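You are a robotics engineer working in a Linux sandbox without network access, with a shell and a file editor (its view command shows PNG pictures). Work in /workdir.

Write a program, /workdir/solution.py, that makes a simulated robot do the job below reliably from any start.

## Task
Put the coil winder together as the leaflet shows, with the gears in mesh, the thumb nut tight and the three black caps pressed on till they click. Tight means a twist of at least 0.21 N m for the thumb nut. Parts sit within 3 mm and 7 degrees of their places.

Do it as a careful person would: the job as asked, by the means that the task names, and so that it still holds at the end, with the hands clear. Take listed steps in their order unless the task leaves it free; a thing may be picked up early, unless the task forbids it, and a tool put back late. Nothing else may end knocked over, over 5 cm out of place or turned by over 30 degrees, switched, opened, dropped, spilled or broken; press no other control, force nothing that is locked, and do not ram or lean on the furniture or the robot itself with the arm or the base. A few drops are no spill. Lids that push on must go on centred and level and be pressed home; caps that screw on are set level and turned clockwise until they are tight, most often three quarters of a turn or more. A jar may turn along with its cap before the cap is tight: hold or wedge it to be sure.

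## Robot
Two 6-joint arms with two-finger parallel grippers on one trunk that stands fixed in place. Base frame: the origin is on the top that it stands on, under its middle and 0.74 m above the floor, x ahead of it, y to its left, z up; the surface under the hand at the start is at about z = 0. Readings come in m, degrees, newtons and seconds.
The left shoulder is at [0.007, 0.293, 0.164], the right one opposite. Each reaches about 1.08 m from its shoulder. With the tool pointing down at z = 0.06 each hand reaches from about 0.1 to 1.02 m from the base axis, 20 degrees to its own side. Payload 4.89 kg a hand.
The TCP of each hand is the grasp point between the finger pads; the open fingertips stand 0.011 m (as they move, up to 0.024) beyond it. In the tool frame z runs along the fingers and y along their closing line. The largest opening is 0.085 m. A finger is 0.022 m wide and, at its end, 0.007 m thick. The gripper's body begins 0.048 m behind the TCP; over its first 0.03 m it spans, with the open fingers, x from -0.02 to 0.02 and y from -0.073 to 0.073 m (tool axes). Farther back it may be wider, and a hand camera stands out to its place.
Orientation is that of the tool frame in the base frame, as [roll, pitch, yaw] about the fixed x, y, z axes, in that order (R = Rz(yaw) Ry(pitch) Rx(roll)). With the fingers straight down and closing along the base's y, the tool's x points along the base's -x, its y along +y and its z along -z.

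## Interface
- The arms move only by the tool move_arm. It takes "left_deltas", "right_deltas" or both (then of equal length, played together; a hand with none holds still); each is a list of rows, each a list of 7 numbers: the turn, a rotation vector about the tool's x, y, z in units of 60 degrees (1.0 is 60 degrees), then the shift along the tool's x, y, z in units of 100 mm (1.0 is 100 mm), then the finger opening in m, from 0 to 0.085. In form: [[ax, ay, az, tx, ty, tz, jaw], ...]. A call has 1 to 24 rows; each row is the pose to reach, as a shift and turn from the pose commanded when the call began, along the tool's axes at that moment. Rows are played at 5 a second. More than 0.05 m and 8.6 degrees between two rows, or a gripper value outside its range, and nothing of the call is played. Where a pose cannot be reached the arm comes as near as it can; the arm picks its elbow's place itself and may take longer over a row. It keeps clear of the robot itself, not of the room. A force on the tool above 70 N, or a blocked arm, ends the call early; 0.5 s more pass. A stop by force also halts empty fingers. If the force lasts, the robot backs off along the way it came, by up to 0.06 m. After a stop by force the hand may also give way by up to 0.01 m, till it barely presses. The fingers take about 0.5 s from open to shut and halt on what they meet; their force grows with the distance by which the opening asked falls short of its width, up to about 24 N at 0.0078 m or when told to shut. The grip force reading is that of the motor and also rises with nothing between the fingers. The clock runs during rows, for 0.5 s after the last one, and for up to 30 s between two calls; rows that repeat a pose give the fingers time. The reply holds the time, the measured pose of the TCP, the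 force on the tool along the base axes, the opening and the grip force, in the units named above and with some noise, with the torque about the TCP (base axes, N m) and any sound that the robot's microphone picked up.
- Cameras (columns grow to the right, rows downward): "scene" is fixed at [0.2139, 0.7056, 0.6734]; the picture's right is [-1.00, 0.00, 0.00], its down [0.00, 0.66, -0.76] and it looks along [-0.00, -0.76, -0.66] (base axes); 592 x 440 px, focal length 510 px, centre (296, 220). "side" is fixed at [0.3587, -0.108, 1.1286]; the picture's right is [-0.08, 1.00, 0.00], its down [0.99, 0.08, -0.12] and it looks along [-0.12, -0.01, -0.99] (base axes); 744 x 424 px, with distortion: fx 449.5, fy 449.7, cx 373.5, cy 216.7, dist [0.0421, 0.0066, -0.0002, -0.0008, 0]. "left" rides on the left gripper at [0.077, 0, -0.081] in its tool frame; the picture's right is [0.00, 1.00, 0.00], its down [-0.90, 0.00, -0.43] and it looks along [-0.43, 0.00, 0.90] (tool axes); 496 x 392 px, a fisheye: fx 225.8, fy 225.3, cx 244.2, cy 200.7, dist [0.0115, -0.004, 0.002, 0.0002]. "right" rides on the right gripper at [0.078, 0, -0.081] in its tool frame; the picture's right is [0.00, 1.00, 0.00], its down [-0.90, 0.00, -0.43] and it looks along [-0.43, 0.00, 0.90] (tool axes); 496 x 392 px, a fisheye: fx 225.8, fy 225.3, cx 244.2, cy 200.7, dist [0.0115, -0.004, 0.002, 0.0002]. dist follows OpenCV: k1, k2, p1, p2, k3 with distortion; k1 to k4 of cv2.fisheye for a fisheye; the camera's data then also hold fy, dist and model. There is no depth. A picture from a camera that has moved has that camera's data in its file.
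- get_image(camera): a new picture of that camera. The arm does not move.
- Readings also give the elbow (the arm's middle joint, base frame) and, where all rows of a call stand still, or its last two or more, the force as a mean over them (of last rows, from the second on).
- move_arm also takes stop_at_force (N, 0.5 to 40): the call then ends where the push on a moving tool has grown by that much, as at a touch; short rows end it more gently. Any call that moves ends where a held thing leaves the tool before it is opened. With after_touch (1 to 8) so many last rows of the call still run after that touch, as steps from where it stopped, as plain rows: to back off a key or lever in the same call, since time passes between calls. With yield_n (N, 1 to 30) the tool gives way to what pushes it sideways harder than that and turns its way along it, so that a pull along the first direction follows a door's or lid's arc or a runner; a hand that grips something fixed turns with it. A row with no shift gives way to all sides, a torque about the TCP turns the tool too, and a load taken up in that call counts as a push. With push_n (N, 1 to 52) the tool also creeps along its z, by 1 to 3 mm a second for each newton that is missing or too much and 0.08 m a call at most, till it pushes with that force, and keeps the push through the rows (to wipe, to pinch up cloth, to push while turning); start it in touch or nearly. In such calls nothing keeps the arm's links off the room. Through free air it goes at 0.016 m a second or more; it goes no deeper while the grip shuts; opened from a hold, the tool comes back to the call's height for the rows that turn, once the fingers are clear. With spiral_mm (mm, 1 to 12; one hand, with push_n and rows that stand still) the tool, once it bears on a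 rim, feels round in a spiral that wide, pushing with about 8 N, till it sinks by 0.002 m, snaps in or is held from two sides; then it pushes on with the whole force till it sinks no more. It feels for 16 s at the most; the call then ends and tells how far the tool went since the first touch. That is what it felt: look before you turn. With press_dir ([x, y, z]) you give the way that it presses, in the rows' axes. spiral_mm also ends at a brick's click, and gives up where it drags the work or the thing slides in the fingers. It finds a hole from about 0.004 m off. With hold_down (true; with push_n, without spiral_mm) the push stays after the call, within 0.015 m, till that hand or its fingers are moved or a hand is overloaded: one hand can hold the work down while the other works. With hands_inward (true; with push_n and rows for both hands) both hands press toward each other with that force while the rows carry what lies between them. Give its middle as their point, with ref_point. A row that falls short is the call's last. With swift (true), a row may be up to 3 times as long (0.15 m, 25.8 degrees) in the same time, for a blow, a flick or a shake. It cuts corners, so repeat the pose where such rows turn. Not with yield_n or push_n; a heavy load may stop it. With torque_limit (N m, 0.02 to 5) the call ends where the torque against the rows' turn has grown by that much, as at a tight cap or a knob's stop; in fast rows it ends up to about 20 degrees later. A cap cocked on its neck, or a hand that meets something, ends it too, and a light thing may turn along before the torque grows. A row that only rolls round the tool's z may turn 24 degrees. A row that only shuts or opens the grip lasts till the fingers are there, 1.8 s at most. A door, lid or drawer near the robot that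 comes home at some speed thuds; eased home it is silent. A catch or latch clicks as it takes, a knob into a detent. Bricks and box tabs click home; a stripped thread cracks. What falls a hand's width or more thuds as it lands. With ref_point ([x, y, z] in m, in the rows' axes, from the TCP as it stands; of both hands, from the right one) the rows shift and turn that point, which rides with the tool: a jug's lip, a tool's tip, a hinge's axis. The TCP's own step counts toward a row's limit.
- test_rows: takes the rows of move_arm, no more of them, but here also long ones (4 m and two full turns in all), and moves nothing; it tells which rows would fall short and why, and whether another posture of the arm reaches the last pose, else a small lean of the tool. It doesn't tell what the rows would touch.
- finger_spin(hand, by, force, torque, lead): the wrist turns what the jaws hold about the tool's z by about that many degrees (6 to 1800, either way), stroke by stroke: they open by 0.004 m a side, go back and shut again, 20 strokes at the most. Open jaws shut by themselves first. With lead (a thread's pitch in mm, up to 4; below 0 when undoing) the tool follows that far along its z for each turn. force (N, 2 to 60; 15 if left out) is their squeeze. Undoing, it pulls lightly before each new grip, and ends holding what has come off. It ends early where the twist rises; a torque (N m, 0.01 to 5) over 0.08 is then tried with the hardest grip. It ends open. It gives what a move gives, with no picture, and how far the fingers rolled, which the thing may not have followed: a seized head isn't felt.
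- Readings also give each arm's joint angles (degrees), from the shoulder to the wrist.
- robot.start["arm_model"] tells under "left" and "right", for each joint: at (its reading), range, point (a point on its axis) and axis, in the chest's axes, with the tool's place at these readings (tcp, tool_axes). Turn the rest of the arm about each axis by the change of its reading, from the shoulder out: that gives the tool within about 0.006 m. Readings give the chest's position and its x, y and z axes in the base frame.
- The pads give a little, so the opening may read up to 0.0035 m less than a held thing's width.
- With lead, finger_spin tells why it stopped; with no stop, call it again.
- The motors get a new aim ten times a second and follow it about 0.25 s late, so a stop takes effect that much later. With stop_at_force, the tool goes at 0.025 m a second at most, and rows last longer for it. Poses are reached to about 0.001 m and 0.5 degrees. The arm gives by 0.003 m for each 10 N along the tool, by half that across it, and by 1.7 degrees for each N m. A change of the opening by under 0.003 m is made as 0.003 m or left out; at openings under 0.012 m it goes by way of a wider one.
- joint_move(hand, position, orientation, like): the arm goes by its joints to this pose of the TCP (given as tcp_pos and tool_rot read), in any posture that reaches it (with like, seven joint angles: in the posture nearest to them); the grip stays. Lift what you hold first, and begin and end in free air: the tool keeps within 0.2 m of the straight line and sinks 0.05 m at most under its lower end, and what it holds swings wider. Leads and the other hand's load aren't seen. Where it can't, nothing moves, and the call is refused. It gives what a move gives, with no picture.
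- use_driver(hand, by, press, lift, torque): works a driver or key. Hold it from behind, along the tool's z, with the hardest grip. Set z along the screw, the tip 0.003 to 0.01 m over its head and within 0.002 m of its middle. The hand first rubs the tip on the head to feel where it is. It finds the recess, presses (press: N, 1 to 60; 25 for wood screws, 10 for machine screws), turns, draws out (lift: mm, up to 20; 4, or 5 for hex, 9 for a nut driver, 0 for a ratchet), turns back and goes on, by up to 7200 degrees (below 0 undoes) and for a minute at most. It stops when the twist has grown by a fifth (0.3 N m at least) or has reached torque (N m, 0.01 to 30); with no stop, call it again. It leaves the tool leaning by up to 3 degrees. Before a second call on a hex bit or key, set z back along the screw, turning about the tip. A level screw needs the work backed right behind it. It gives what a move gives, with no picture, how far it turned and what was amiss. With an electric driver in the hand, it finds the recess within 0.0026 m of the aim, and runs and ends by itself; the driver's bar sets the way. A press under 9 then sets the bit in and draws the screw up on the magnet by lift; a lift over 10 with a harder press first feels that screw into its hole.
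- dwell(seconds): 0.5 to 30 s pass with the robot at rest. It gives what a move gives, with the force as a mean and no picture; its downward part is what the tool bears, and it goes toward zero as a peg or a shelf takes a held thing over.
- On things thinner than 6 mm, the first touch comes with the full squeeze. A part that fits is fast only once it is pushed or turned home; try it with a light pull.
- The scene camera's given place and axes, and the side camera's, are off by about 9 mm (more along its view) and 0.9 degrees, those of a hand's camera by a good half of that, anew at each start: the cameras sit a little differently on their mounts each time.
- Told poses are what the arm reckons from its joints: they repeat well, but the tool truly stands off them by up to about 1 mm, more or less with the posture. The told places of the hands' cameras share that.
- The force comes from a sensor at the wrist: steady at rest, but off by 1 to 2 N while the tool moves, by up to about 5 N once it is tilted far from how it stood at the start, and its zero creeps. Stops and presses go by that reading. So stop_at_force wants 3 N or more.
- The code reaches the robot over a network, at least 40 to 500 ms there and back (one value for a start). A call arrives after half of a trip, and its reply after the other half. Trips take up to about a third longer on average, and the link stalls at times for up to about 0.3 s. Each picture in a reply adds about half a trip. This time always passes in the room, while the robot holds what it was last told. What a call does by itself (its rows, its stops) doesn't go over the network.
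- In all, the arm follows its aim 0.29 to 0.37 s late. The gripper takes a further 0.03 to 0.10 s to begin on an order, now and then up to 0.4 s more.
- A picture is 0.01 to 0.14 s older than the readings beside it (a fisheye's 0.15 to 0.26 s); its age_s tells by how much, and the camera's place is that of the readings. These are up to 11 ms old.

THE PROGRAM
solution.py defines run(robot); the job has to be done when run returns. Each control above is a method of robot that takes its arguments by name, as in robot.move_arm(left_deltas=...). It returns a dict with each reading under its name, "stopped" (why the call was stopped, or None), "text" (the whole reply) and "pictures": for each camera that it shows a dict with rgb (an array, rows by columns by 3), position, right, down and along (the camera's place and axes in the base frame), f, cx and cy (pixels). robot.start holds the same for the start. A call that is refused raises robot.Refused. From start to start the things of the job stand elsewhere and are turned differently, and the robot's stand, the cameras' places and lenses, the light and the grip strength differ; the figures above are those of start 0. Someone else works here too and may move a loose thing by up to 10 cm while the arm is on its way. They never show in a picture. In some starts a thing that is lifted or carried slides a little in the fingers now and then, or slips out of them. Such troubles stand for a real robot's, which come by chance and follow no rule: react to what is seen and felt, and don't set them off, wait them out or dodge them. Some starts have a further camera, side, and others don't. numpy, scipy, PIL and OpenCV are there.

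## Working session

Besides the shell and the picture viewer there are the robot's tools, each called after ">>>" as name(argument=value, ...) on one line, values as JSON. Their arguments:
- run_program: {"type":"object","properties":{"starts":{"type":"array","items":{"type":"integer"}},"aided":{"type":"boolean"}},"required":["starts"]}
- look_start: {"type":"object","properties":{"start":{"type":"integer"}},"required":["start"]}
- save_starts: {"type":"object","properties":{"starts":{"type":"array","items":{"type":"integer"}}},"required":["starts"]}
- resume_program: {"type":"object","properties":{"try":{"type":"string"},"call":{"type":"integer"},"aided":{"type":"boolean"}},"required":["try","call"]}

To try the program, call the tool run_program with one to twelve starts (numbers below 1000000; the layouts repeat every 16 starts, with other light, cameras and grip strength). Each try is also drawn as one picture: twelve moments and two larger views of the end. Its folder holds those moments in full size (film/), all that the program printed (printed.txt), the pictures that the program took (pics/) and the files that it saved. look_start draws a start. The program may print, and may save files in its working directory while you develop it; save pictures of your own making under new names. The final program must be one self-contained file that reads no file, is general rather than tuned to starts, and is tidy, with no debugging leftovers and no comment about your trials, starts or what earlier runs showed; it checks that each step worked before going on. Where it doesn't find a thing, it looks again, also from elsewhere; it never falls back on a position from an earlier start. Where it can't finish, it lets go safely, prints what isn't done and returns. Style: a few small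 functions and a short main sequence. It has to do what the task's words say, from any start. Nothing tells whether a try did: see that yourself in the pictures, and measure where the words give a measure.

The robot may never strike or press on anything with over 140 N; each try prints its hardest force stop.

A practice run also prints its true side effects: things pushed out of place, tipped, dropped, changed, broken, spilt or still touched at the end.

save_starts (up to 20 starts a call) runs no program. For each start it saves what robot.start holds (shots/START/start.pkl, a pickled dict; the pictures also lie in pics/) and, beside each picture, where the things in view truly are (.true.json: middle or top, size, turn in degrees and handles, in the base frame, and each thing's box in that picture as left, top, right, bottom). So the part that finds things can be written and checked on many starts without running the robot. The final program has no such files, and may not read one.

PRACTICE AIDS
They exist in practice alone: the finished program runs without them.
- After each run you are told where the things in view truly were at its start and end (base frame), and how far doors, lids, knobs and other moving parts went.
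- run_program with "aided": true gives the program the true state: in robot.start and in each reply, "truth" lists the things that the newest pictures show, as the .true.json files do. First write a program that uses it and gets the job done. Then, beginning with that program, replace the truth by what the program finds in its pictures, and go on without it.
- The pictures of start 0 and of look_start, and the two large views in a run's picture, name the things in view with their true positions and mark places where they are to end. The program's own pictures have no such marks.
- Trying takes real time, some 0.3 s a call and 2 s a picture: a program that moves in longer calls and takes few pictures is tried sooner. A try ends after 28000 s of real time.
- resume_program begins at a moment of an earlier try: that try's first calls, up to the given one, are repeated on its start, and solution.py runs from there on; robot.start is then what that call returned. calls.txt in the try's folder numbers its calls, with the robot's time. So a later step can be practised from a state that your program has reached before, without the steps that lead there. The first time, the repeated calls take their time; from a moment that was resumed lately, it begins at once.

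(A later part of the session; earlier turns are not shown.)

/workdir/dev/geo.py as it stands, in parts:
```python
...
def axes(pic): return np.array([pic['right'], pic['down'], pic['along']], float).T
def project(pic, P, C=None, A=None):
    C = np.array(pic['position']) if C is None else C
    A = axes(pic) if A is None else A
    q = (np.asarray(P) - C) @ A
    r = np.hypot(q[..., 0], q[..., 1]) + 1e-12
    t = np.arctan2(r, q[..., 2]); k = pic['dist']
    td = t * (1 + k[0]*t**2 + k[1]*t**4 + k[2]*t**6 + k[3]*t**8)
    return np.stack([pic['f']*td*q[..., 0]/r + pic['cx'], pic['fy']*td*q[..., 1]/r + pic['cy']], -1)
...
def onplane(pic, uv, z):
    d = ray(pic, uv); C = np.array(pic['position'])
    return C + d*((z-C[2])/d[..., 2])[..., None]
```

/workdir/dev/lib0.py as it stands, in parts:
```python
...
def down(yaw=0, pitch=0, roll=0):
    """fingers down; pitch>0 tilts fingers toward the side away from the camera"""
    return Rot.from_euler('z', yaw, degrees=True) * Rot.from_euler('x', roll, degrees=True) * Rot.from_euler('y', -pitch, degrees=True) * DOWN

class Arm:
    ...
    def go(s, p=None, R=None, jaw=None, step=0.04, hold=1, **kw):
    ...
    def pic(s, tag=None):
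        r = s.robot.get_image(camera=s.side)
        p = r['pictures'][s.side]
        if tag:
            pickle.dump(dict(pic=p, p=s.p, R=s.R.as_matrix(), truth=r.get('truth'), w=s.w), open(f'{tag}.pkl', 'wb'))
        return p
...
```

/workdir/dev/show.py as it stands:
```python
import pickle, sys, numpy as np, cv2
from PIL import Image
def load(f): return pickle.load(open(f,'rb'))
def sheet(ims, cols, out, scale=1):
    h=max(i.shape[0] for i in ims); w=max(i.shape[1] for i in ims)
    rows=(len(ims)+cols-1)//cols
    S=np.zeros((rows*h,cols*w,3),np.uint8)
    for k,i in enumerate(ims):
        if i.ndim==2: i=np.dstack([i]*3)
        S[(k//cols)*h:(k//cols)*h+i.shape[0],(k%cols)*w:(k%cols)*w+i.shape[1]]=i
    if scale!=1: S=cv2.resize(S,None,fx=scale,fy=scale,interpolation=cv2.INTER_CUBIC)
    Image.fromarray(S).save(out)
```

>>> run_program(starts=[0], aided=true)

```text
start 0: the program ran to its end; ended at 109 s after 86 calls; force stops 0; side effects: none; picture: runs/003_start0/film.png
truly, at the start (base frame, m): brake pad middle [0.166, 0.198, 0.008], turned -72.0 degrees; brake pad middle [0.336, 0.158, 0.008], turned -72.0 degrees; wire spool middle [0.305, 0.237, 0.024], turned -72.0 degrees; pressure plate middle [0.265, 0.135, 0.008], turned -72.0 degrees; guide pulley middle [0.193, 0.112, 0.011], turned -72.0 degrees; chuck pinion middle [0.21, -0.358, 0.022], turned -83.0 degrees; idler gear middle [0.225, -0.447, 0.014], turned -83.0 degrees; crank gear middle [0.358, -0.422, 0.023], turned -83.0 degrees; winding mandrel middle [0.464, -0.144, 0.032], turned -94.0 degrees; thumb nut middle [0.232, 0.219, 0.012], turned -72.0 degrees; push cap middle [0.279, -0.345, 0.011], turned -83.0 degrees; push cap middle [0.28, -0.401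, 0.011], turned -83.0 degrees; push cap middle [0.343, -0.338, 0.011], turned -83.0 degrees; leaflet middle [0.64, -0.053, 0.133], turned -97.0 degrees; mandrel holder middle [0.464, -0.144, 0.009], turned -94.0 degrees; small carton middle [0.707, 0.36, 0.045], turned -84.0 degrees
truly, at the end (base frame, m): brake pad middle [0.166, 0.198, 0.008], turned -72.0 degrees; brake pad middle [0.336, 0.158, 0.008], turned -72.0 degrees; wire spool middle [0.305, 0.237, 0.024], turned -72.0 degrees; pressure plate middle [0.265, 0.135, 0.008], turned -72.0 degrees; guide pulley middle [0.193, 0.112, 0.011], turned -72.0 degrees; chuck pinion middle [0.21, -0.358, 0.022], turned -83.0 degrees; idler gear middle [0.225, -0.447, 0.014], turned -83.0 degrees; crank gear middle [0.358, -0.422, 0.023], turned -83.0 degrees; winding mandrel middle [0.464, -0.144, 0.032], turned -94.0 degrees; thumb nut middle [0.232, 0.219, 0.012], turned -72.0 degrees; push cap middle [0.279, -0.345, 0.011], turned -83.0 degrees; push cap middle [0.28, -0.401, 0.011], turned -83.0 degrees; push cap middle [0.343, -0.338, 0.011], turned -83.0 degrees; spool parts tray middle [0.251, 0.178, 0.008], turned -72.0 degrees; gear tray middle [0.29, -0.399, 0.008], turned -83.0 degrees; mandrel holder middle [0.464, -0.144, 0.009], turned -94.0 degrees
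'pictures': {}}
left 0 0 None [ 0.3419 -0.0798  0.174 ] [40.0, 21.4, 0.0, 88.5, 89.7, 73.7, 37.3]
left 0 25 None [ 0.2946 -0.0795  0.1285] [50.6, 13.9, 0.0, 107.7, 121.3, 89.6, 50.5]
left 0 25 None [ 0.295  -0.0107  0.1285] [45.3, 6.1, 0.0, 117.2, 123.0, 89.6, 45.2]
left 0 25 None [ 0.2943 -0.1494  0.1282] [55.0, 21.8, 0.0, 96.9, 118.5, 89.9, 54.9]
left 45 25 None [ 0.2957 -0.0918  0.1377] [51.3, 14.5, 0.0, 105.5, 120.2, 89.6, 96.3]
left 90 25 None [ 0.3061 -0.0964  0.138 ] [50.8, 15.5, 0.0, 104.1, 120.0, 89.7, 140.9]
left 90 10 None [ 0.3072 -0.0712  0.1679] [44.2, 5.8, 0.0, 115.6, 132.1, 79.2, 135.3]
left 0 45 None [ 0.2375 -0.08    0.1396] [63.6, 10.1, 0.0, 115.9, 134.9, 107.0, 62.1]
left -45 25 None [ 0.2953 -0.0678  0.1377] [49.9, 11.9, 0.0, 108.7, 120.5, 90.0, 4.9]
left -90 25 None [ 0.3068 -0.0631  0.1375] [48.8, 12.3, 0.0, 108.1, 119.8, 90.3, -41.4]
left -90 10 None [ 0.3072 -0.0898  0.1679] [54.3, 20.4, 0.0, 90.4, 97.8, 98.9, -34.3]
left 0 25 None [ 0.2479 -0.0801  0.228 ] [54.8, 5.8, 0.0, 101.4, 107.2, 89.8, 54.6]
brake pad None [0.3526 0.1582 0.0535]
wire spool None [0.3128 0.2372 0.0877]
pressure plate None [0.2814 0.1356 0.053 ]
thumb nut None [0.2488 0.2191 0.0578]
guide pulley None [0.2093 0.1123 0.0569]
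right 0 0 None [ 0.3414 -0.0796  0.1738] [26.3, 6.1, 0.0, 107.2, 89.9, 78.9, 23.8]
right 0 25 None [ 0.2945 -0.0805  0.1291] [36.4, -4.8, 0.0, 128.2, 123.2, 90.0, 36.4]
right 0 25 None [ 0.2953 -0.0097  0.1281] [43.4, 3.8, 0.0, 119.8, 123.1, 89.4, 43.4]
right 0 25 None [ 0.2934 -0.1497  0.1288] [27.2, -13.8, 0.0, 135.4, 121.3, 90.0, 27.2]
right 45 25 None [ 0.2959 -0.092   0.1383] [34.9, -6.8, 0.0, 128.3, 120.9, 90.1, -9.8]
right 90 25 None [ 0.3072 -0.0967  0.1376] [33.6, -6.4, 0.0, 128.0, 121.3, 90.4, -56.6]
right 90 10 None [ 0.3071 -0.0704  0.1679] [43.1, 1.4, 0.0, 114.3, 105.2, 101.3, -46.0]
right 0 45 None [ 0.237  -0.0808  0.139 ] [51.9, -11.6, 0.0, 138.2, 138.9, 105.3, 50.3]
right -45 25 None [ 0.2954 -0.0675  0.1382] [37.5, -4.1, 0.0, 126.0, 121.7, 89.4, 82.8]
right -90 25 None [ 0.3067 -0.0636  0.1377] [37.1, -2.8, 0.0, 125.1, 122.7, 89.7, 127.1]
right -90 10 None [ 0.3065 -0.0892  0.1675] [25.5, -14.6, 0.0, 133.0, 125.3, 76.0, 116.3]
right 0 25 None [ 0.2485 -0.0805  0.229 ] [40.4, -15.4, 0.0, 120.5, 104.6, 89.5, 40.2]
crank gear None [ 0.3749 -0.4222  0.0681]
idler gear None [ 0.2621 -0.4404  0.1246]
chuck pinion None [ 0.2625 -0.4395  0.1238]
push cap None [ 0.2963 -0.3452  0.0565]
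winding mandrel None [ 0.4811 -0.1448  0.0775]
```

```bash
cd /workdir/dev && head -c 3500 ../runs/003_start0/printed.txt; python3 -c "
from show import *
d='../runs/003_start0/'
ns=['brake_pad','wire_spool','pressure_plate','thumb_nut','guide_pulley','crank_gear','push_cap','winding_mandrel']
sheet([load(d+f'part_{n}.pkl')['pic']['rgb'][::-1,::-1][120:260,180:320] for n in ns],4,'../v/a.png',3)
"
```

```text
{'stopped': None, 'text': "left hand would fall short: row 1 (row 1: the arm would meet the robot's body; short by 0.152 m and 0.0 degrees; no clear posture reaches the last pose from here; it does with the tool turned by [0.0, 30.0, 0.0] degrees about the base axes)", 'left hand would fall short': "row 1 (row 1: the arm would meet the robot's body; short by 0.152 m and 0.0 degrees; no clear posture reaches the last pose from here; it does with the tool turned by [0.0, 30.0, 0.0] degrees about the base axes)", 'truth': [{'name': 'brake pad', 'centre': [0.166, 0.198, 0.008], 'size': [0.04, 0.04, 0.008], 'yaw': -72.0, 'tilt': 0, 'foot_top_z': [0.004, 0.012]}, {'name': 'brake pad', 'centre': [0.336, 0.158, 0.008], 'size': [0.04, 0.04, 0.008], 'yaw': -72.0, 'tilt': 0, 'foot_top_z': [0.004, 0.012]}, {'name': 'wire spool', 'centre': [0.305, 0.237, 0.024], 'size': [0.054, 0.054, 0.04], 'yaw': -72.0, 'tilt': 0, 'foot_top_z': [0.004, 0.044]}, {'name': 'pressure plate', 'centre': [0.265, 0.135, 0.008], 'size': [0.032, 0.032, 0.008], 'yaw': -72.0, 'tilt': 0, 'foot_top_z': [0.004, 0.012]}, {'name': 'guide pulley', 'centre': [0.193, 0.112, 0.011], 'size': [0.034, 0.034, 0.014], 'yaw': -72.0, 'tilt': 0, 'foot_top_z': [0.004, 0.018]}, {'name': 'chuck pinion', 'centre': [0.21, -0.358, 0.022], 'size': [0.028, 0.028, 0.036], 'yaw': -83.0, 'tilt': 0, 'foot_top_z': [0.004, 0.04]}, {'name':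 'idler gear', 'centre': [0.225, -0.447, 0.014], 'size': [0.04, 0.04, 0.02], 'yaw': -83.0, 'tilt': 0, 'foot_top_z': [0.004, 0.024]}, {'name': 'crank gear', 'centre': [0.358, -0.422, 0.023], 'size': [0.056, 0.056, 0.038], 'yaw': -83.0, 'tilt': 0, 'foot_top_z': [0.004, 0.042]}, {'name': 'winding mandrel', 'centre': [0.464, -0.144, 0.032], 'size': [0.014, 0.014, 0.056], 'yaw': -94.0, 'tilt': 0, 'foot_top_z': [0.004, 0.06]}, {'name': 'thumb nut', 'centre': [0.232, 0.219, 0.012], 'size': [0.03, 0.03, 0.016], 'yaw': -72.0, 'tilt': 0, 'foot_top_z': [0.004, 0.02]}, {'name': 'push cap', 'centre': [0.279, -0.345, 0.011], 'size': [0.017, 0.017, 0.014], 'yaw': -83.0, 'tilt': 0, 'foot_top_z': [0.004, 0.018]}, {'name': 'push cap', 'centre': [0.28, -0.401, 0.011], 'size': [0.017, 0.017, 0.014], 'yaw': -83.0, 'tilt': 0, 'foot_top_z': [0.004, 0.018]}, {'name': 'push cap', 'centre': [0.343, -0.338, 0.011], 'size': [0.017, 0.017, 0.014], 'yaw': -83.0, 'tilt': 0, 'foot_top_z': [0.004, 0.018]}, {'name': 'mandrel holder', 'centre': [0.464, -0.144, 0.009], 'size': [0.048, 0.048, 0.018], 'yaw': -94.0, 'tilt': 0, 'foot_top_z': [0.0, 0.018]}, {'name': 'leaflet', 'centre': [0.64, -0.053, 0.133], 'size': [0.42, 0.193, 0.265], 'yaw': -97.0, 'tilt': 0, 'foot_top_z': [0.0, 0.265]}, {'name': 'spool parts tray', 'centre': [0.251, 0.178, 0.008], 'size': [0.21, 0.25, 0.016], 'yaw': -72.0, 'tilt': 0, 'foot_top_z': [0.0, 0.016]}], 'pictures': {}}
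{'stopped': None, 'text': "left hand would fall short: row 1 (row 1: the arm would meet the robot's body; short by 0.118 m and 20.0 degrees; no clear posture reaches the last pose from here)", 'left hand would fall short': "row 1 (row 1: the arm would meet the robot's body; short by 0.118 m and 20.0 degrees; no clear posture reaches the last pose from here)", 'truth': [{'name': 'brake pad', 'centre': [0.166, 0.198, 0.008], 'size': [0.04, 0.04, 0.008], 'yaw': -72.0, 'tilt': 0, 'foot_top_z': [0.004, 0.012]}, {'name': 'brake pad', 'centre': [0.336, 0.158, 0.008], 'size': [0.04, 0.04, 0.008], 'yaw': -72.0, 'tilt': 0, 'foot_top_z': [0.004, 0.012]}, {'name': 'wire spool',
```

View /workdir/v/a.png

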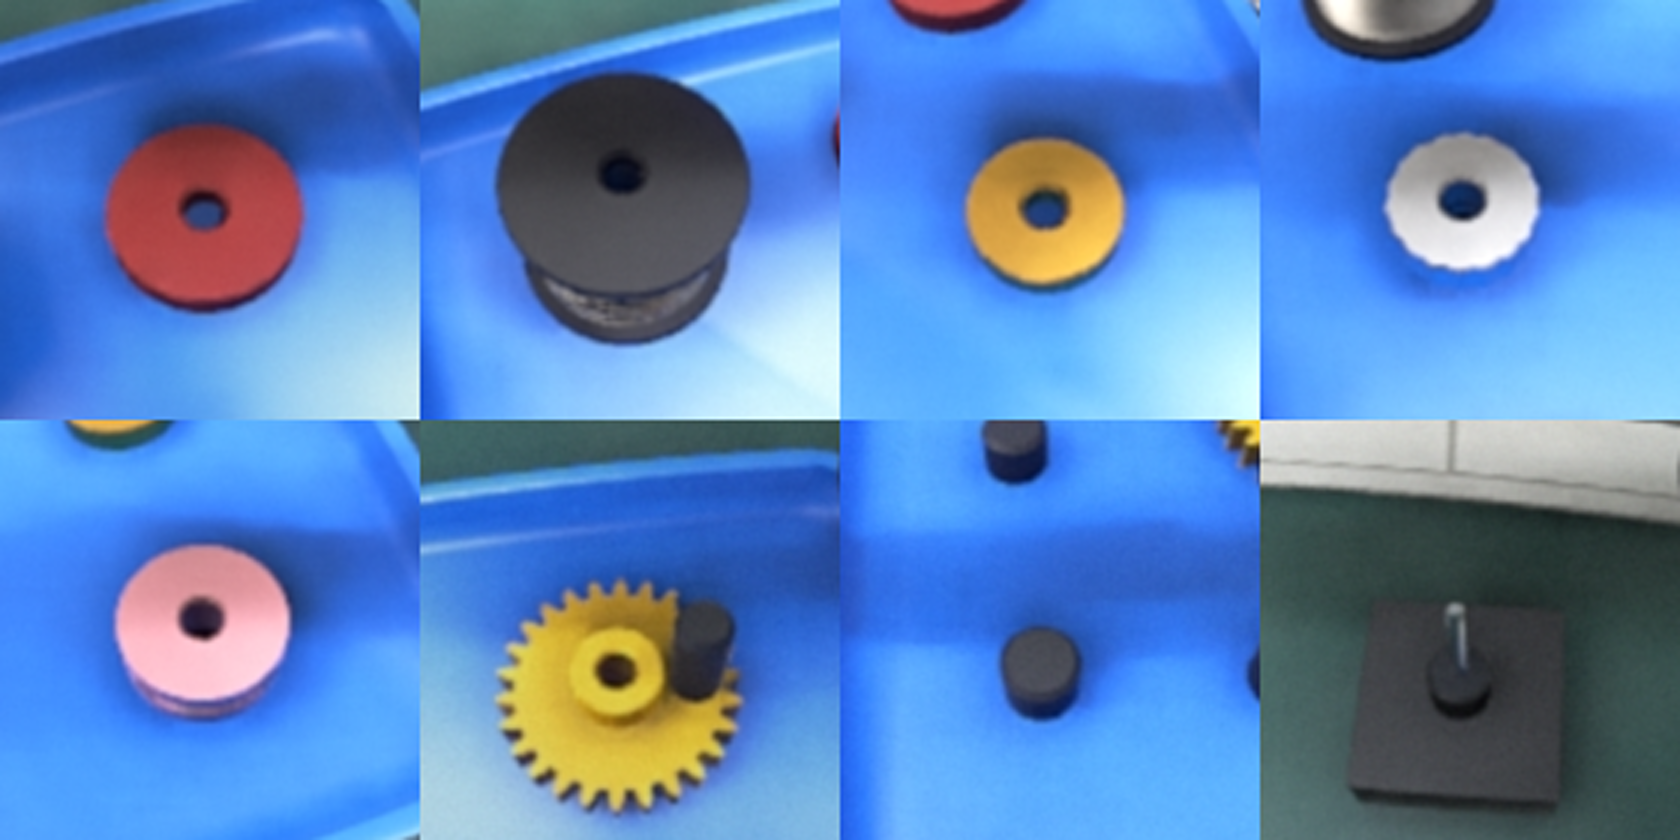

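```bash
cd /workdir/dev && cat > e3.py <<'EOF'
def test(A, poses, jaw=0.06):
    rows = []
    for p, R in poses:
        rows.append([float(v) for v in A.rows(p, R, jaw, n=1)[0]])
    r = A.robot.test_rows(**{A.side + '_deltas': rows})
    return r['text']
def run(robot):
    L, Rr = Arm(robot, 'left'), Arm(robot, 'right')
    L.go([0.40, 0.42, 0.32]); Rr.go([0.40, -0.42, 0.32])
    for A, s in [(L, 1), (Rr, -1)]:
        base = np.array([0.06, 0.42 * s, 0])
        for az in [10, -20, -60]:
            d = np.array([np.cos(np.radians(az * s)), np.sin(np.radians(az * s)), 0])
            for yaw in [-135, -90, -45, 0, 45, 90, 135, 179]:
                y = yaw * s
                poses = [(base + d * 0.34 + [0, 0, 0.15], down(y / 2)), (base + d * 0.34 + [0, 0, 0.15], down(y))] + [(base + d * r + [0, 0, 0.025], down(y)) for r in np.arange(0.32, 0.135, -0.01)]
                print(A.side, az, yaw, test(A, poses)[:400])
    for A, s in [(L, 1), (Rr, -1)]:
        for x in [0.14, 0.22, 0.3]:
            for yaw in [-90, -45, 0, 45]:
                poses = [([0.3, 0, 0.15], down(yaw * s))] + [([x, -s * y, 0.025], down(yaw * s)) for y in np.arange(0.1, 0.53, 0.02)]
                print(A.side, 'far', x, yaw, test(A, poses)[:400])
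EOF
cat lib0.py e3.py > ../solution.py
```

```text
(no output)
```

>>> run_program(starts=[0])

```text
start 0: the program ran to its end; ended at 15 s after 74 calls; force stops 0; side effects: none; picture: runs/004_start0/film.png
truly, at the start (base frame, m): brake pad middle [0.166, 0.198, 0.008], turned -72.0 degrees; brake pad middle [0.336, 0.158, 0.008], turned -72.0 degrees; wire spool middle [0.305, 0.237, 0.024], turned -72.0 degrees; pressure plate middle [0.265, 0.135, 0.008], turned -72.0 degrees; guide pulley middle [0.193, 0.112, 0.011], turned -72.0 degrees; chuck pinion middle [0.21, -0.358, 0.022], turned -83.0 degrees; idler gear middle [0.225, -0.447, 0.014], turned -83.0 degrees; crank gear middle [0.358, -0.422, 0.023], turned -83.0 degrees; winding mandrel middle [0.464, -0.144, 0.032], turned -94.0 degrees; thumb nut middle [0.232, 0.219, 0.012], turned -72.0 degrees; push cap middle [0.279, -0.345, 0.011], turned -83.0 degrees; push cap middle [0.28, -0.401, 0.011], turned -83.0 degrees; push cap middle [0.343, -0.338, 0.011], turned -83.0 degrees; leaflet middle [0.64, -0.053, 0.133], turned -97.0 degrees; mandrel holder middle [0.464, -0.144, 0.009], turned -94.0 degrees; small carton middle [0.707, 0.36, 0.045], turned -84.0 degrees
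truly, at the end (base frame, m): brake pad middle [0.166, 0.198, 0.008], turned -72.0 degrees; brake pad middle [0.336, 0.158, 0.008], turned -72.0 degrees; wire spool middle [0.305, 0.237, 0.024], turned -72.0 degrees; pressure plate middle [0.265, 0.135, 0.008], turned -72.0 degrees; guide pulley middle [0.193, 0.112, 0.011], turned -72.0 degrees; chuck pinion middle [0.21, -0.358, 0.022], turned -83.0 degrees; idler gear middle [0.225, -0.447, 0.014], turned -83.0 degrees; crank gear middle [0.358, -0.422, 0.023], turned -83.0 degrees; winding mandrel middle [0.464, -0.144, 0.032], turned -94.0 degrees; thumb nut middle [0.232, 0.219, 0.012], turned -72.0 degrees; push cap middle [0.279, -0.345, 0.011], turned -83.0 degrees; push cap middle [0.28, -0.401, 0.011], turned -83.0 degrees; push cap middle [0.343, -0.338, 0.011], turned -83.0 degrees; gear tray middle [0.29, -0.399, 0.008], turned -83.0 degrees; small carton middle [0.707, 0.36, 0.045], turned -84.0 degrees; mandrel holder middle [0.464, -0.144, 0.009], turned -94.0 degrees
14 0 right hand would fall short: row 6, 7, 8, 9, 10, 11, 12, 13, 14, 15, 16, 17, 18, 19, 20, 21, 22, 23 (row 6: the arm would meet the other arm; short by 0.023 m and 0.0 degrees; no clear posture reaches the last pose from here)
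right far 0.14 45 right hand would fall short: row 5, 6, 7, 8, 9, 10, 11, 12, 13, 14, 15, 16, 17, 18, 19, 20, 21, 22, 23 (row 5: the arm would meet the other arm; short by 0.01 m and 0.0 degrees; no clear posture reaches the last pose from here)
right far 0.22 -90 right hand would fall short: row 9, 10, 11, 12, 13, 14, 15, 16, 17, 18, 19, 20, 21, 22, 23 (row 9: the arm would meet the other arm; short by 0.019 m and 0.0 degrees; no clear posture reaches the last pose from here)
right far 0.22 -45 right hand would fall short: row 8, 9, 10, 11, 12, 13, 14, 15, 16, 17, 18, 19, 20, 21, 22, 23 (row 8: the arm would meet the other arm; short by 0.02 m and 0.0 degrees; no clear posture reaches the last pose from here)
right far 0.22 0 right hand would fall short: row 8, 9, 10, 11, 12, 13, 14, 15, 16, 17, 18, 19, 20, 21, 22, 23 (row 8: the arm would meet the other arm; short by 0.014 m and 0.0 degrees; no clear posture reaches the last pose from here)
right far 0.22 45 right hand would fall short: row 5, 6, 7, 8, 9, 10, 11, 12, 13, 14, 15, 16, 17, 18, 19, 20, 21, 22, 23 (row 5: the arm would meet the other arm; short by 0.008 m and 0.0 degrees; no clear posture reaches the last pose from here)
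right far 0.3 -90 right hand would fall short: row 21, 22, 23 (row 21: the arm would meet the other arm; short by 0.021 m and 0.0 degrees; no clear posture reaches the last pose from here; it does with the tool turned by [30.0, 0.0, 0.0] degrees about the base axes)
right far 0.3 -45 right hand would fall short: row 21, 22, 23 (row 21: the arm would meet the other arm; short by 0.021 m and 0.0 degrees; no clear posture reaches the last pose from here; it does with the tool turned by [30.0, 0.0, 0.0] degrees about the base axes)
right far 0.3 0 right hand would fall short: row 21, 22, 23 (row 21: the arm would meet the other arm; short by 0.021 m and 0.0 degrees; no clear posture reaches the last pose from here; it does with the tool turned by [30.0, 0.0, 0.0] degrees about the base axes)
right far 0.3 45 right hand would fall short: row 21, 22, 23 (row 21: the arm would meet the other arm; short by 0.021 m and 0.0 degrees; no clear posture reaches the last pose from here; it does with the tool turned by [30.0, 0.0, 0.0] degrees about the base axes)
```

```bash
cd /workdir/dev && python3 - <<'EOF'
import re
for l in open('../runs/004_start0/printed.txt'):
    w=l.split()
    m=re.search(r'\(row (\d+): ([^;]*);[^;]*;(.*)',l)
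    far = w[1]=='far'
    head=' '.join(w[:4 if far else 3])
    if w[0]=='right' and not far and w[1]!='-20': continue
    if not m: print(head,'OK',l[-60:].strip()); continue
    k=int(m[1]); val = 0.1+(k-2)*0.02 if far else 0.32-(k-3)*0.01
    print(head,'fails at %.2f'%val,m[2][14:], '|', 'none' if 'no clear' in m[3] else m[3][:90])
EOF
```

```text
left 10 -135 fails at 0.25  end (1 is at the shoulder) | none
left 10 -90 fails at 0.24 meet the robot's body | none
left 10 -45 fails at 0.24 meet the robot's body | none
left 10 0 fails at 0.24 meet the robot's body | none
left 10 45 fails at 0.24 meet the robot's body | none
left 10 90 fails at 0.24 meet the robot's body | none
left 10 135 fails at 0.24 meet the robot's body | none
left 10 179 fails at 0.24 meet the robot's body | none
left -20 -135 fails at 0.24 meet the robot's body | none
left -20 -90 fails at 0.24 meet the robot's body | none
left -20 -45 fails at 0.24 meet the robot's body | none
left -20 0 fails at 0.24 meet the robot's body | none
left -20 45 fails at 0.24 meet the robot's body | none
left -20 90 fails at 0.24 meet the robot's body | none
left -20 135 fails at 0.24 meet the robot's body | none
left -20 179 fails at 0.24 meet the robot's body | none
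left -60 -135 fails at 0.24 meet the robot's body | none
left -60 -90 fails at 0.24 meet the robot's body | none
left -60 -45 fails at 0.24 meet the robot's body | none
left -60 0 fails at 0.24 meet the robot's body | none
left -60 45 fails at 0.24 meet the robot's body | none
left -60 90 fails at 0.24 meet the robot's body | none
left -60 135 fails at 0.24 meet the robot's body | none
left -60 179 fails at 0.33  end (1 is at the shoulder) | none
right -20 -135 fails at 0.24 meet the robot's body | none
right -20 -90 fails at 0.24 meet the robot's body | none
right -20 -45 fails at 0.24 meet the robot's body | none
right -20 0 fails at 0.24 meet the robot's body | none
right -20 45 fails at 0.24 meet the robot's body | none
right -20 90 fails at 0.24 meet the robot's body | none
right -20 135 fails at 0.24 meet the robot's body | none
right -20 179 fails at 0.24 meet the robot's body | none
left far 0.14 -90 fails at 0.18 meet the other arm | none
left far 0.14 -45 fails at 0.18 meet the other arm | none
left far 0.14 0 fails at 0.18 meet the other arm | none
left far 0.14 45 fails at 0.16 meet the other arm | none
left far 0.22 -90 fails at 0.24 meet the other arm | none
left far 0.22 -45 fails at 0.22 meet the other arm | none
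left far 0.22 0 fails at 0.22 meet the other arm | none
left far 0.22 45 fails at 0.16 meet the other arm | none
left far 0.3 -90 fails at 0.48 meet the other arm | none
left far 0.3 -45 fails at 0.48 meet the other arm | none
left far 0.3 0 fails at 0.48 meet the other arm | none
left far 0.3 45 fails at 0.48 meet the other arm | none
right far 0.14 -90 fails at 0.18 meet the other arm | none
right far 0.14 -45 fails at 0.18 meet the other arm | none
right far 0.14 0 fails at 0.18 meet the other arm | none
right far 0.14 45 fails at 0.16 meet the other arm | none
right far 0.22 -90 fails at 0.24 meet the other arm | none
right far 0.22 -45 fails at 0.22 meet the other arm | none
right far 0.22 0 fails at 0.22 meet the other arm | none
right far 0.22 45 fails at 0.16 meet the other arm | none
right far 0.3 -90 fails at 0.48 meet the other arm | none
right far 0.3 -45 fails at 0.48 meet the other arm | none
right far 0.3 0 fails at 0.48 meet the other arm | none
right far 0.3 45 fails at 0.48 meet the other arm | none
```

```bash
cd /workdir/dev && python3 -c "
from show import *; from geo import *
d='../runs/003_start0/'
ims=[load(d+f'base_left_{k}.pkl')['pic']['rgb'][::-1,::-1] for k in (2,7,5)]+[load(d+f'base_right_{k}.pkl')['pic']['rgb'][::-1,::-1] for k in (3,)]
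sheet([i[90:290,70:420] for i in ims],2,'../v/a.png',2.6)
for s in range(16):
    st=load(f'../shots/{s}/start.pkl')
p=load('../shots/0/start.pkl')['pictures']['right']
print(onplane(p,np.array([[121,60],[126,150],[143,236],[250,238]]),0))
"
```

```text
[[ 0.42030678 -0.66553527  0.        ]
 [ 0.58967238 -0.67036979  0.        ]
 [ 0.78169993 -0.67173535  0.        ]
 [ 0.78064062 -0.43676593  0.        ]]
```

View /workdir/v/a.png

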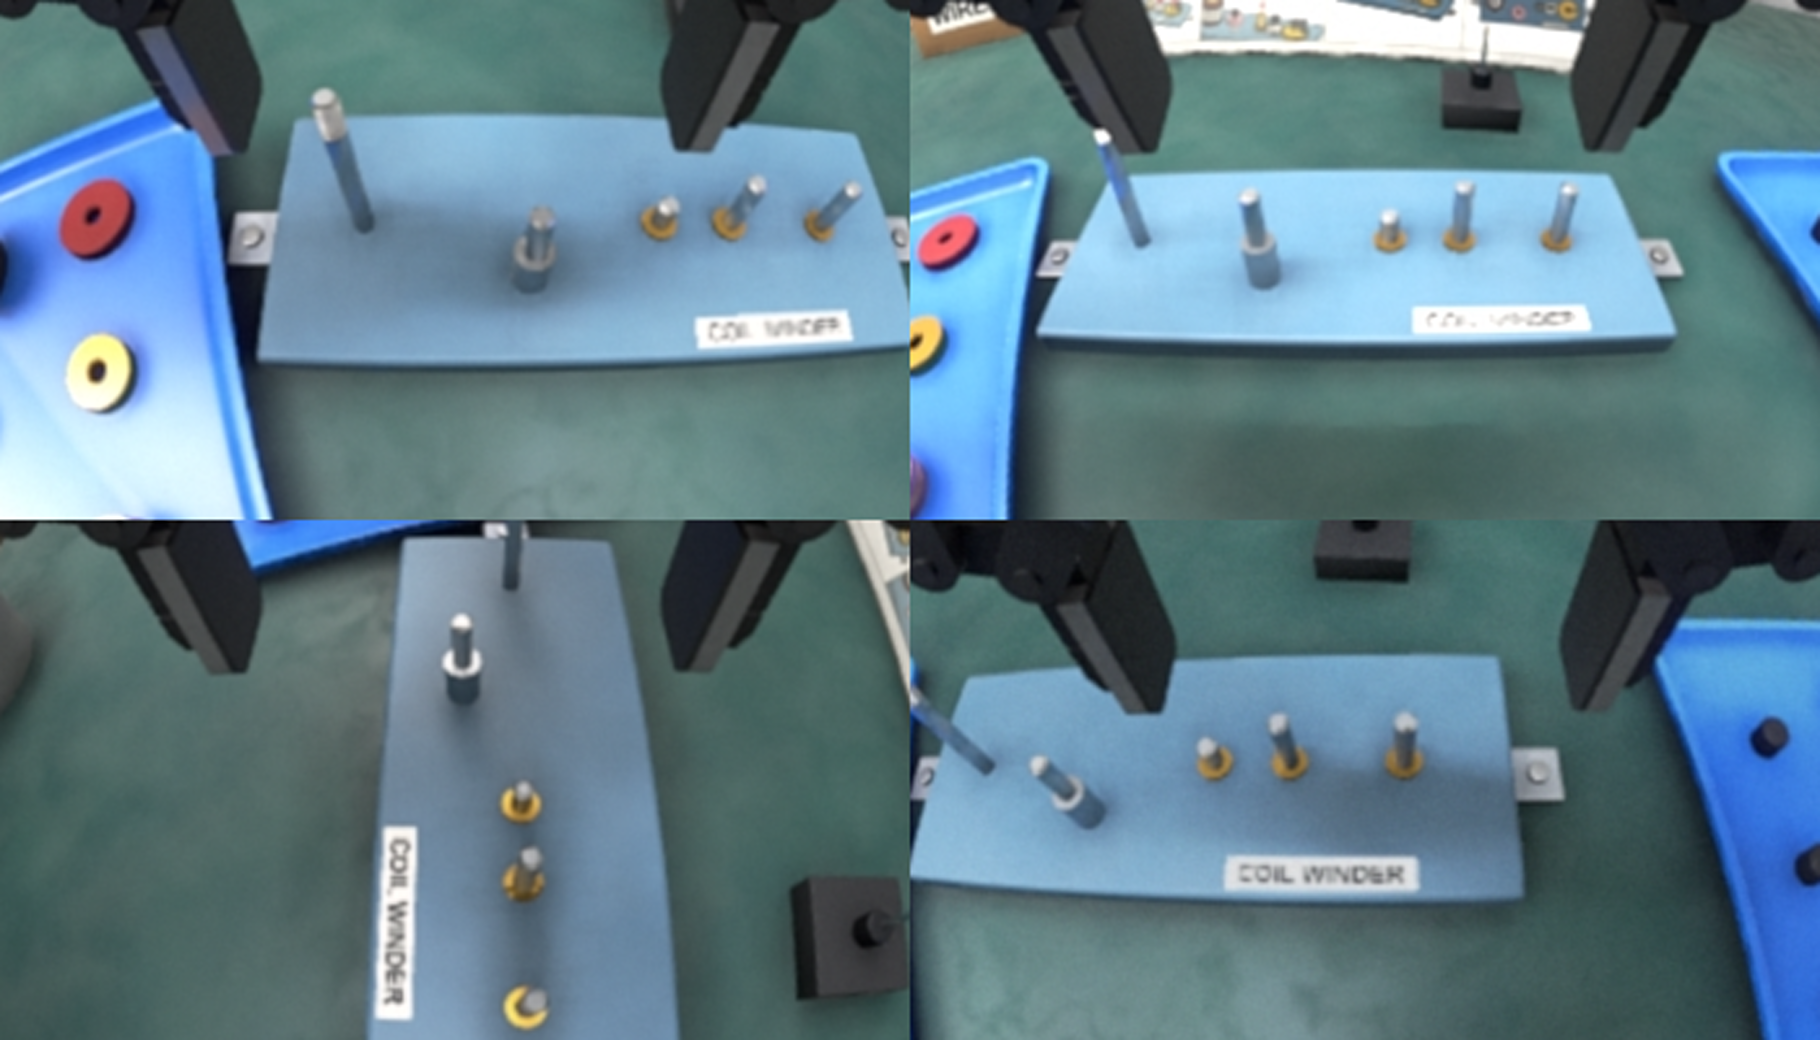

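```bash
cd /workdir/dev && cat > ba.py <<'EOF'
from show import *; from geo import *
from scipy.optimize import least_squares
from scipy.spatial.transform import Rotation as Rot
from scipy.ndimage import map_coordinates
def pose(pic, cal):
    A=axes(pic); U,_,Vt=np.linalg.svd(A); A=U@Vt
    return np.array(pic['position'])+A@cal[:3], A@Rot.from_rotvec(cal[3:6]).as_matrix()
def proj(pic,cal,P): return project(pic,P,*pose(pic,cal))
def ortho(pic,cal,c,yaw,z,hw,hh,res):
    u,v=np.meshgrid(np.arange(-hw,hw+1e-9,res),np.arange(hh,-hh-1e-9,-res))
    P=np.stack([c[0]+u*np.cos(yaw)-v*np.sin(yaw),c[1]+u*np.sin(yaw)+v*np.cos(yaw),u*0+z],-1)
    m=proj(pic,cal,P).astype(np.float32)
    return cv2.remap(pic['rgb'],m[...,0],m[...,1],cv2.INTER_CUBIC)
def edge(pic,cal,P,N,reach,w):
    """strongest change of colour along N, signed by w; returns pixel and normal"""
    a=proj(pic,cal,P); T=np.cross(N,[0,0,1.]); t=proj(pic,cal,P+1e-4*T)-a; n0=proj(pic,cal,P+1e-4*N)-a
    n=np.stack([t[:,1],-t[:,0]],1); n/=np.linalg.norm(n,axis=1)[:,None]; n*=np.sign((n*n0).sum(1))[:,None]
    s=np.arange(-reach-1,reach+1.01,0.25)
    q=a[:,None]+s[None,:,None]*n[:,None]
    im=pic['rgb'].astype(float)@np.array(w,float)
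    g=map_coordinates(im,[q[...,1],q[...,0]],order=3,mode='nearest')
    d=g[:,:-4]-g[:,4:]; s=s[2:-2]
    k=np.clip(d.argmax(1),1,len(s)-2); i=np.arange(len(k))
    y0,y1,y2=d[i,k-1],d[i,k],d[i,k+1]
    off=s[k]+0.25*np.clip(0.5*(y0-y2)/(y0-2*y1+y2-1e-9),-1,1)
    ok=(y1>8)&(abs(off)<reach)&(np.hypot(a[:,0]-244,a[:,1]-200)<235)&(a[:,1]>5)&(a[:,1]<225)
    return a+off[:,None]*n,n,ok
if __name__=='__main__':
    d='../runs/003_start0/'
    ims=[ortho(load(d+f'base_{s}_{k}.pkl')['pic'],np.zeros(6),(0.327,-0.069),-np.pi/2,0.014,0.16,0.07,0.0004) for s,k in (('left',0),('right',0),('left',6),('right',10))]
    sheet(ims,2,'../v/a.png')
EOF
python3 ba.py
```

```text
(no output)
```

View /workdir/v/a.png

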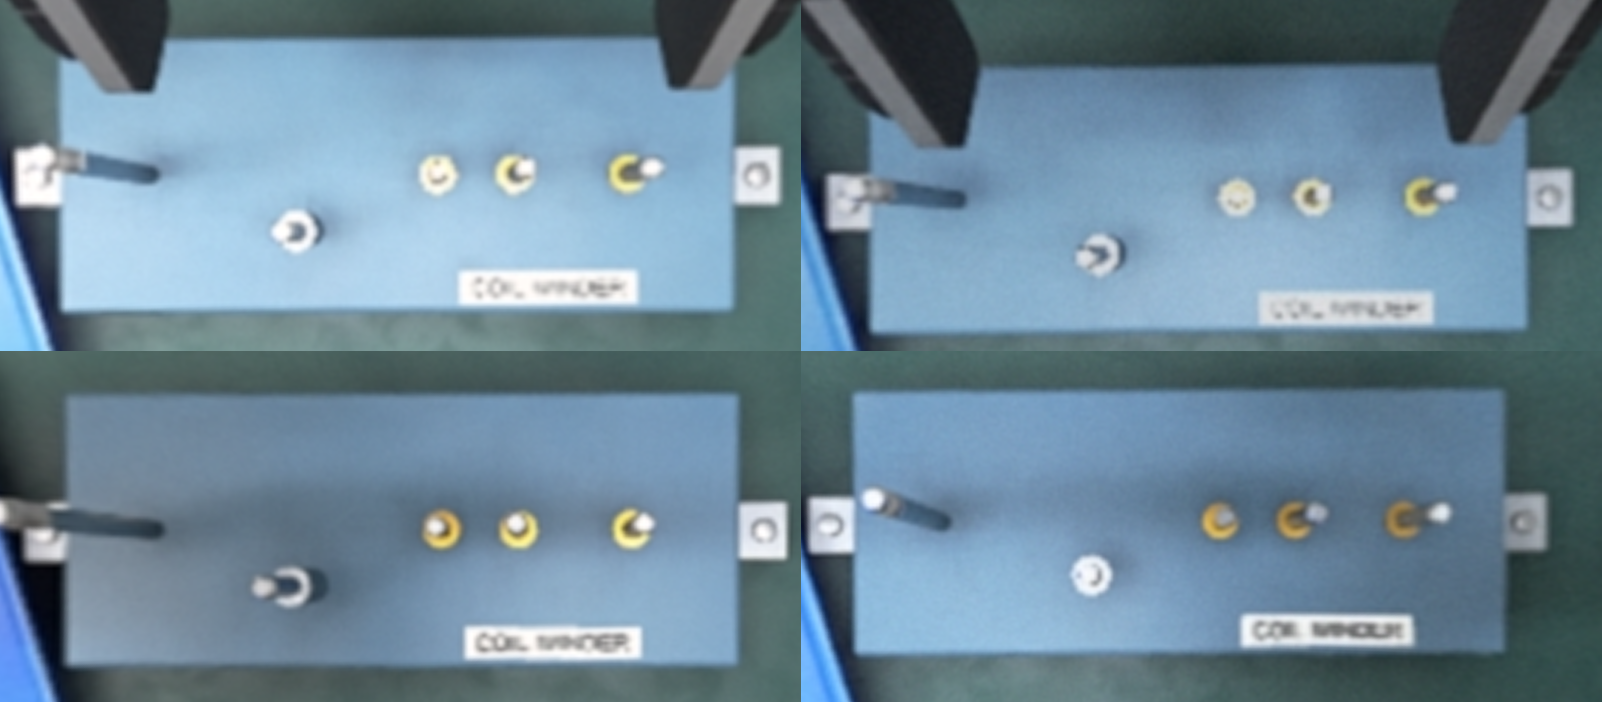

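```bash
cd /workdir/dev && cat > ba2.py <<'EOF'
from ba import *
d='../runs/003_start0/'
pics={s:[load(d+f'base_{s}_{k}.pkl')['pic'] for k in range(12)] for s in ('left','right')}
# model params: L/2 W/2 z  lab u0 u1 v0 v1  washer u1 u2 u3 v r dz
M0=np.array([.132,.053,.014,.025,.095,-.052,-.039,.016,.047,.092,0,.007,.002])
def model(M):
    L,W,z,u0,u1,v0,v1,w1,w2,w3,wv,r,dz=M
    P=[];N=[];K=[]
    def line(a,b,n,nn,kind,zz):
        for t in np.linspace(0.08,0.92,nn): P.append([a[0]+(b[0]-a[0])*t,a[1]+(b[1]-a[1])*t,zz]); N.append(n+[0]); K.append(kind)
    line((-L,W),(L,W),[0,1],24,0,z); line((-L,-W),(0.02,-W),[0,-1],16,0,z); line((0.1,-W),(L,-W),[0,-1],4,0,z)
    for s in (1,-1):
        line((s*L,0.016),(s*L,W),[s,0],6,0,z); line((s*L,-0.016),(s*L,-W),[s,0],6,0,z)
    line((u0,v1),(u1,v1),[0,1],12,1,z); line((u0,v0+.002),(u0,v1-.002),[-1,0],3,1,z); line((u1,v0+.002),(u1,v1-.002),[1,0],3,1,z)
    for w in (w1,w2,w3):
        for a in np.arange(12)*np.pi/6: P.append([w+r*np.cos(a),wv+r*np.sin(a),z+dz]); N.append([np.cos(a),np.sin(a),0]); K.append(2)
    return np.array(P),np.array(N,float),np.array(K)
def world(b,P,shift=True):
    return Rot.from_euler('z',b[2]).apply(P)+(np.array([b[0],b[1],0]) if shift else 0)
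Wt=[[0,0,1],[1,0,0],[1,0,-1]]
def measure(pic,cal,b,M,reach,kinds):
    P,N,K=model(M); out=[]
    for k in kinds:
        i=np.where(K==k)[0]
        q,n,ok=edge(pic,cal,world(b,P[i]),world(b,N[i],False),reach,Wt[k])
        if k==2:
            C=pose(pic,cal)[0]; v=C-world(b,P[i]); v/=np.linalg.norm(v,axis=1)[:,None]
            ok&=(world(b,N[i],False)*v).sum(1)>-0.05
        out.append((i[ok],q[ok],n[ok]))
    return [np.concatenate(x) for x in zip(*out)]
X={s:np.array([0,0,0,0,0,0,0.327,-0.069,-np.pi/2]) for s in pics}; M=M0.copy()
for it,(reach,kinds,free) in enumerate([(14,[0],0),(10,[0],0),(6,[0],0),(4,[0,1,2],1),(3,[0,1,2],1),(2,[0,1,2],1),(2,[0,1,2],1)]):
    obs={s:[measure(p,X[s][:6],X[s][6:],M,reach,kinds) for p in pics[s]] for s in pics}
    def res(x,split=False):
        Mm=x[18:] if free else M; P=model(Mm)[0]; r=[]
        for j,s in enumerate(pics):
            y=x[9*j:9*j+9]; Pw=world(y[6:],P)
            for p,(i,q,n) in zip(pics[s],obs[s]): r.append(((proj(p,y[:6],Pw[i])-q)*n).sum(1))
        if split: return r
        return np.concatenate(r+[(x[18:]-M0)*30,x[:3]*10,x[9:12]*10])
    x=least_squares(res,np.r_[X['left'],X['right'],M],loss='cauchy',f_scale=max(0.25,reach/8),x_scale=1e-3).x
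    X={'left':x[:9],'right':x[9:18]}; M=x[18:] if free else M
    print(it,np.median(abs(res(x))).round(3))
np.set_printoptions(suppress=True,linewidth=200)
for s in X: print(s,(X[s][:3]*1e3).round(2),np.degrees(X[s][3:6]).round(3),(X[s][6:8]*1e3).round(2),np.degrees(X[s][8]).round(3))
print((M*1e3).round(2))
print([round(float(np.median(abs(r))),2) for r in res(x,True)])
# per-view shift of the plate
P=model(M)[0]
for s in pics:
    for p,(i,q,n) in zip(pics[s],obs[s]):
        f=lambda b:((proj(p,X[s][:6],world(X[s][6:]+[b[0],b[1],b[3]],P)[i]+[0,0,b[2]])-q)*n).sum(1)
        b=least_squares(f,np.zeros(4),loss='cauchy',f_scale=.25,x_scale=1e-3).x
        print(s,len(i),(b*1e3).round(2),np.median(abs(f(b))).round(2))
pickle.dump((X,M),open('cal0.pkl','wb'))
EOF
time python3 ba2.py
```

```text
0 0.311
1 0.291
2 0.269
3 0.191
4 0.177
5 0.174
6 0.171
left [-2.68 -1.13  3.48] [-0.178  0.165 -0.087] [327.   -68.91] -89.769
right [-3.48  8.08 -3.26] [-0.198  0.204  0.34 ] [326.8  -69.68] -89.982
[134.03  54.24  12.25  24.89  95.72 -52.17 -38.12  16.2   46.67  91.13   0.34   7.06   1.78]
[0.3, 0.14, 0.16, 0.14, 0.15, 0.27, 0.2, 0.16, 0.24, 0.25, 0.23, 0.1, 0.19, 0.14, 0.14, 0.17, 0.12, 0.19, 0.2, 0.17, 0.16, 0.37, 0.15, 0.22]
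left 70 [ 0.02 -0.46 -0.42 -4.28] 0.16
left 68 [ 0.14 -0.09  0.03  1.09] 0.14
left 68 [0.06 0.06 0.07 1.73] 0.16
left 69 [-0.09  0.1   0.24  0.43] 0.1
left 70 [ 0.01  0.09 -0.25 -1.28] 0.08
left 71 [ 0.21 -0.07  0.29 -2.58] 0.19
left 73 [ 0.25 -0.44 -1.18 -2.43] 0.14
left 74 [0.12 0.13 0.12 2.51] 0.11
left 56 [-0.35  0.09  0.17  0.63] 0.09
left 59 [ 0.26 -0.25 -0.69 -1.8 ] 0.15
left 56 [ 0.4   0.54 -1.35 -4.63] 0.17
left 74 [-0.12 -0.02  0.27  0.57] 0.1
right 72 [ 0.35 -0.04 -0.31 -2.48] 0.14
right 72 [-0.2   0.06  0.23  0.99] 0.11
right 70 [-0.07  0.12  0.1   1.66] 0.1
right 70 [ 0.   -0.13  0.33  2.41] 0.15
right 74 [ 0.14 -0.07  0.06 -2.58] 0.11
right 73 [-0.14 -0.14  0.39  0.78] 0.17
right 74 [ 0.18  0.22  0.3  -2.01] 0.14
right 79 [-0.21 -0.05  0.16 -0.24] 0.15
right 68 [-0.05  0.   -0.27 -1.35] 0.11
right 64 [ 0.21 -0.64 -0.9  -2.36] 0.18
right 65 [ 0.28  0.19 -0.92 -2.53] 0.14
right 77 [-0.39  0.14  0.09  1.43] 0.13
real	0m4.254s
user	0m6.942s
sys	0m0.053s
```

```bash
cd /workdir/dev && cat > prof.py <<'EOF'
from ba import *
def profile(pic,cal,c,z0,z1,hw=0.012,res=0.00015):
    C=pose(pic,cal)[0]; v=np.array([c[0]-C[0],c[1]-C[1],0]); v/=np.linalg.norm(v); t=np.cross(v,[0,0,1])
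    u,z=np.meshgrid(np.arange(-hw,hw+1e-9,res),np.arange(z1,z0,-res))
    P=np.array([c[0],c[1],0])+u[...,None]*t+z[...,None]*np.array([0,0,1.])
    m=proj(pic,cal,P).astype(np.float32)
    im=cv2.remap(pic['rgb'],m[...,0],m[...,1],cv2.INTER_CUBIC)
    for zz in np.arange(np.ceil(z0*200)/200,z1,0.005):
        y=int(round((z1-zz)/res)); big=round(zz*1000)%10==0
        cv2.line(im,(0,y),(18 if big else 8,y),(255,0,0),1)
        if big: cv2.putText(im,str(round(zz*1000)),(0,y-2),0,0.4,(255,255,0))
    for uu in (-0.004,0,0.004):
        x=int(round((uu+hw)/res))
        for y in range(0,im.shape[0],14): im[y:y+2,x]=(255,0,0)
    return im
if __name__=='__main__':
    X,M=pickle.load(open('cal0.pkl','rb'))
    d='../runs/003_start0/'
    def world(b,P): return Rot.from_euler('z',b[2]).apply(P)+np.array([b[0],b[1],0])
    ims=[]
    for uv,views in [((-.1,0),[('left',7),('left',2),('left',10),('left',9)]),((-.036,-.022),[('left',7),('left',5)]),((.016,0),[('left',7),('left',2)]),((.0465,0),[('left',7)]),((.091,0),[('left',7),('left',2)])]:
        for s,k in views:
            ims.append(profile(load(d+f'base_{s}_{k}.pkl')['pic'],X[s][:6],world(X[s][6:],[uv[0],uv[1],0]),0,0.105))
    sheet(ims,11,'../v/a.png')
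EOF
python3 prof.py
```

```text
(no output)
```

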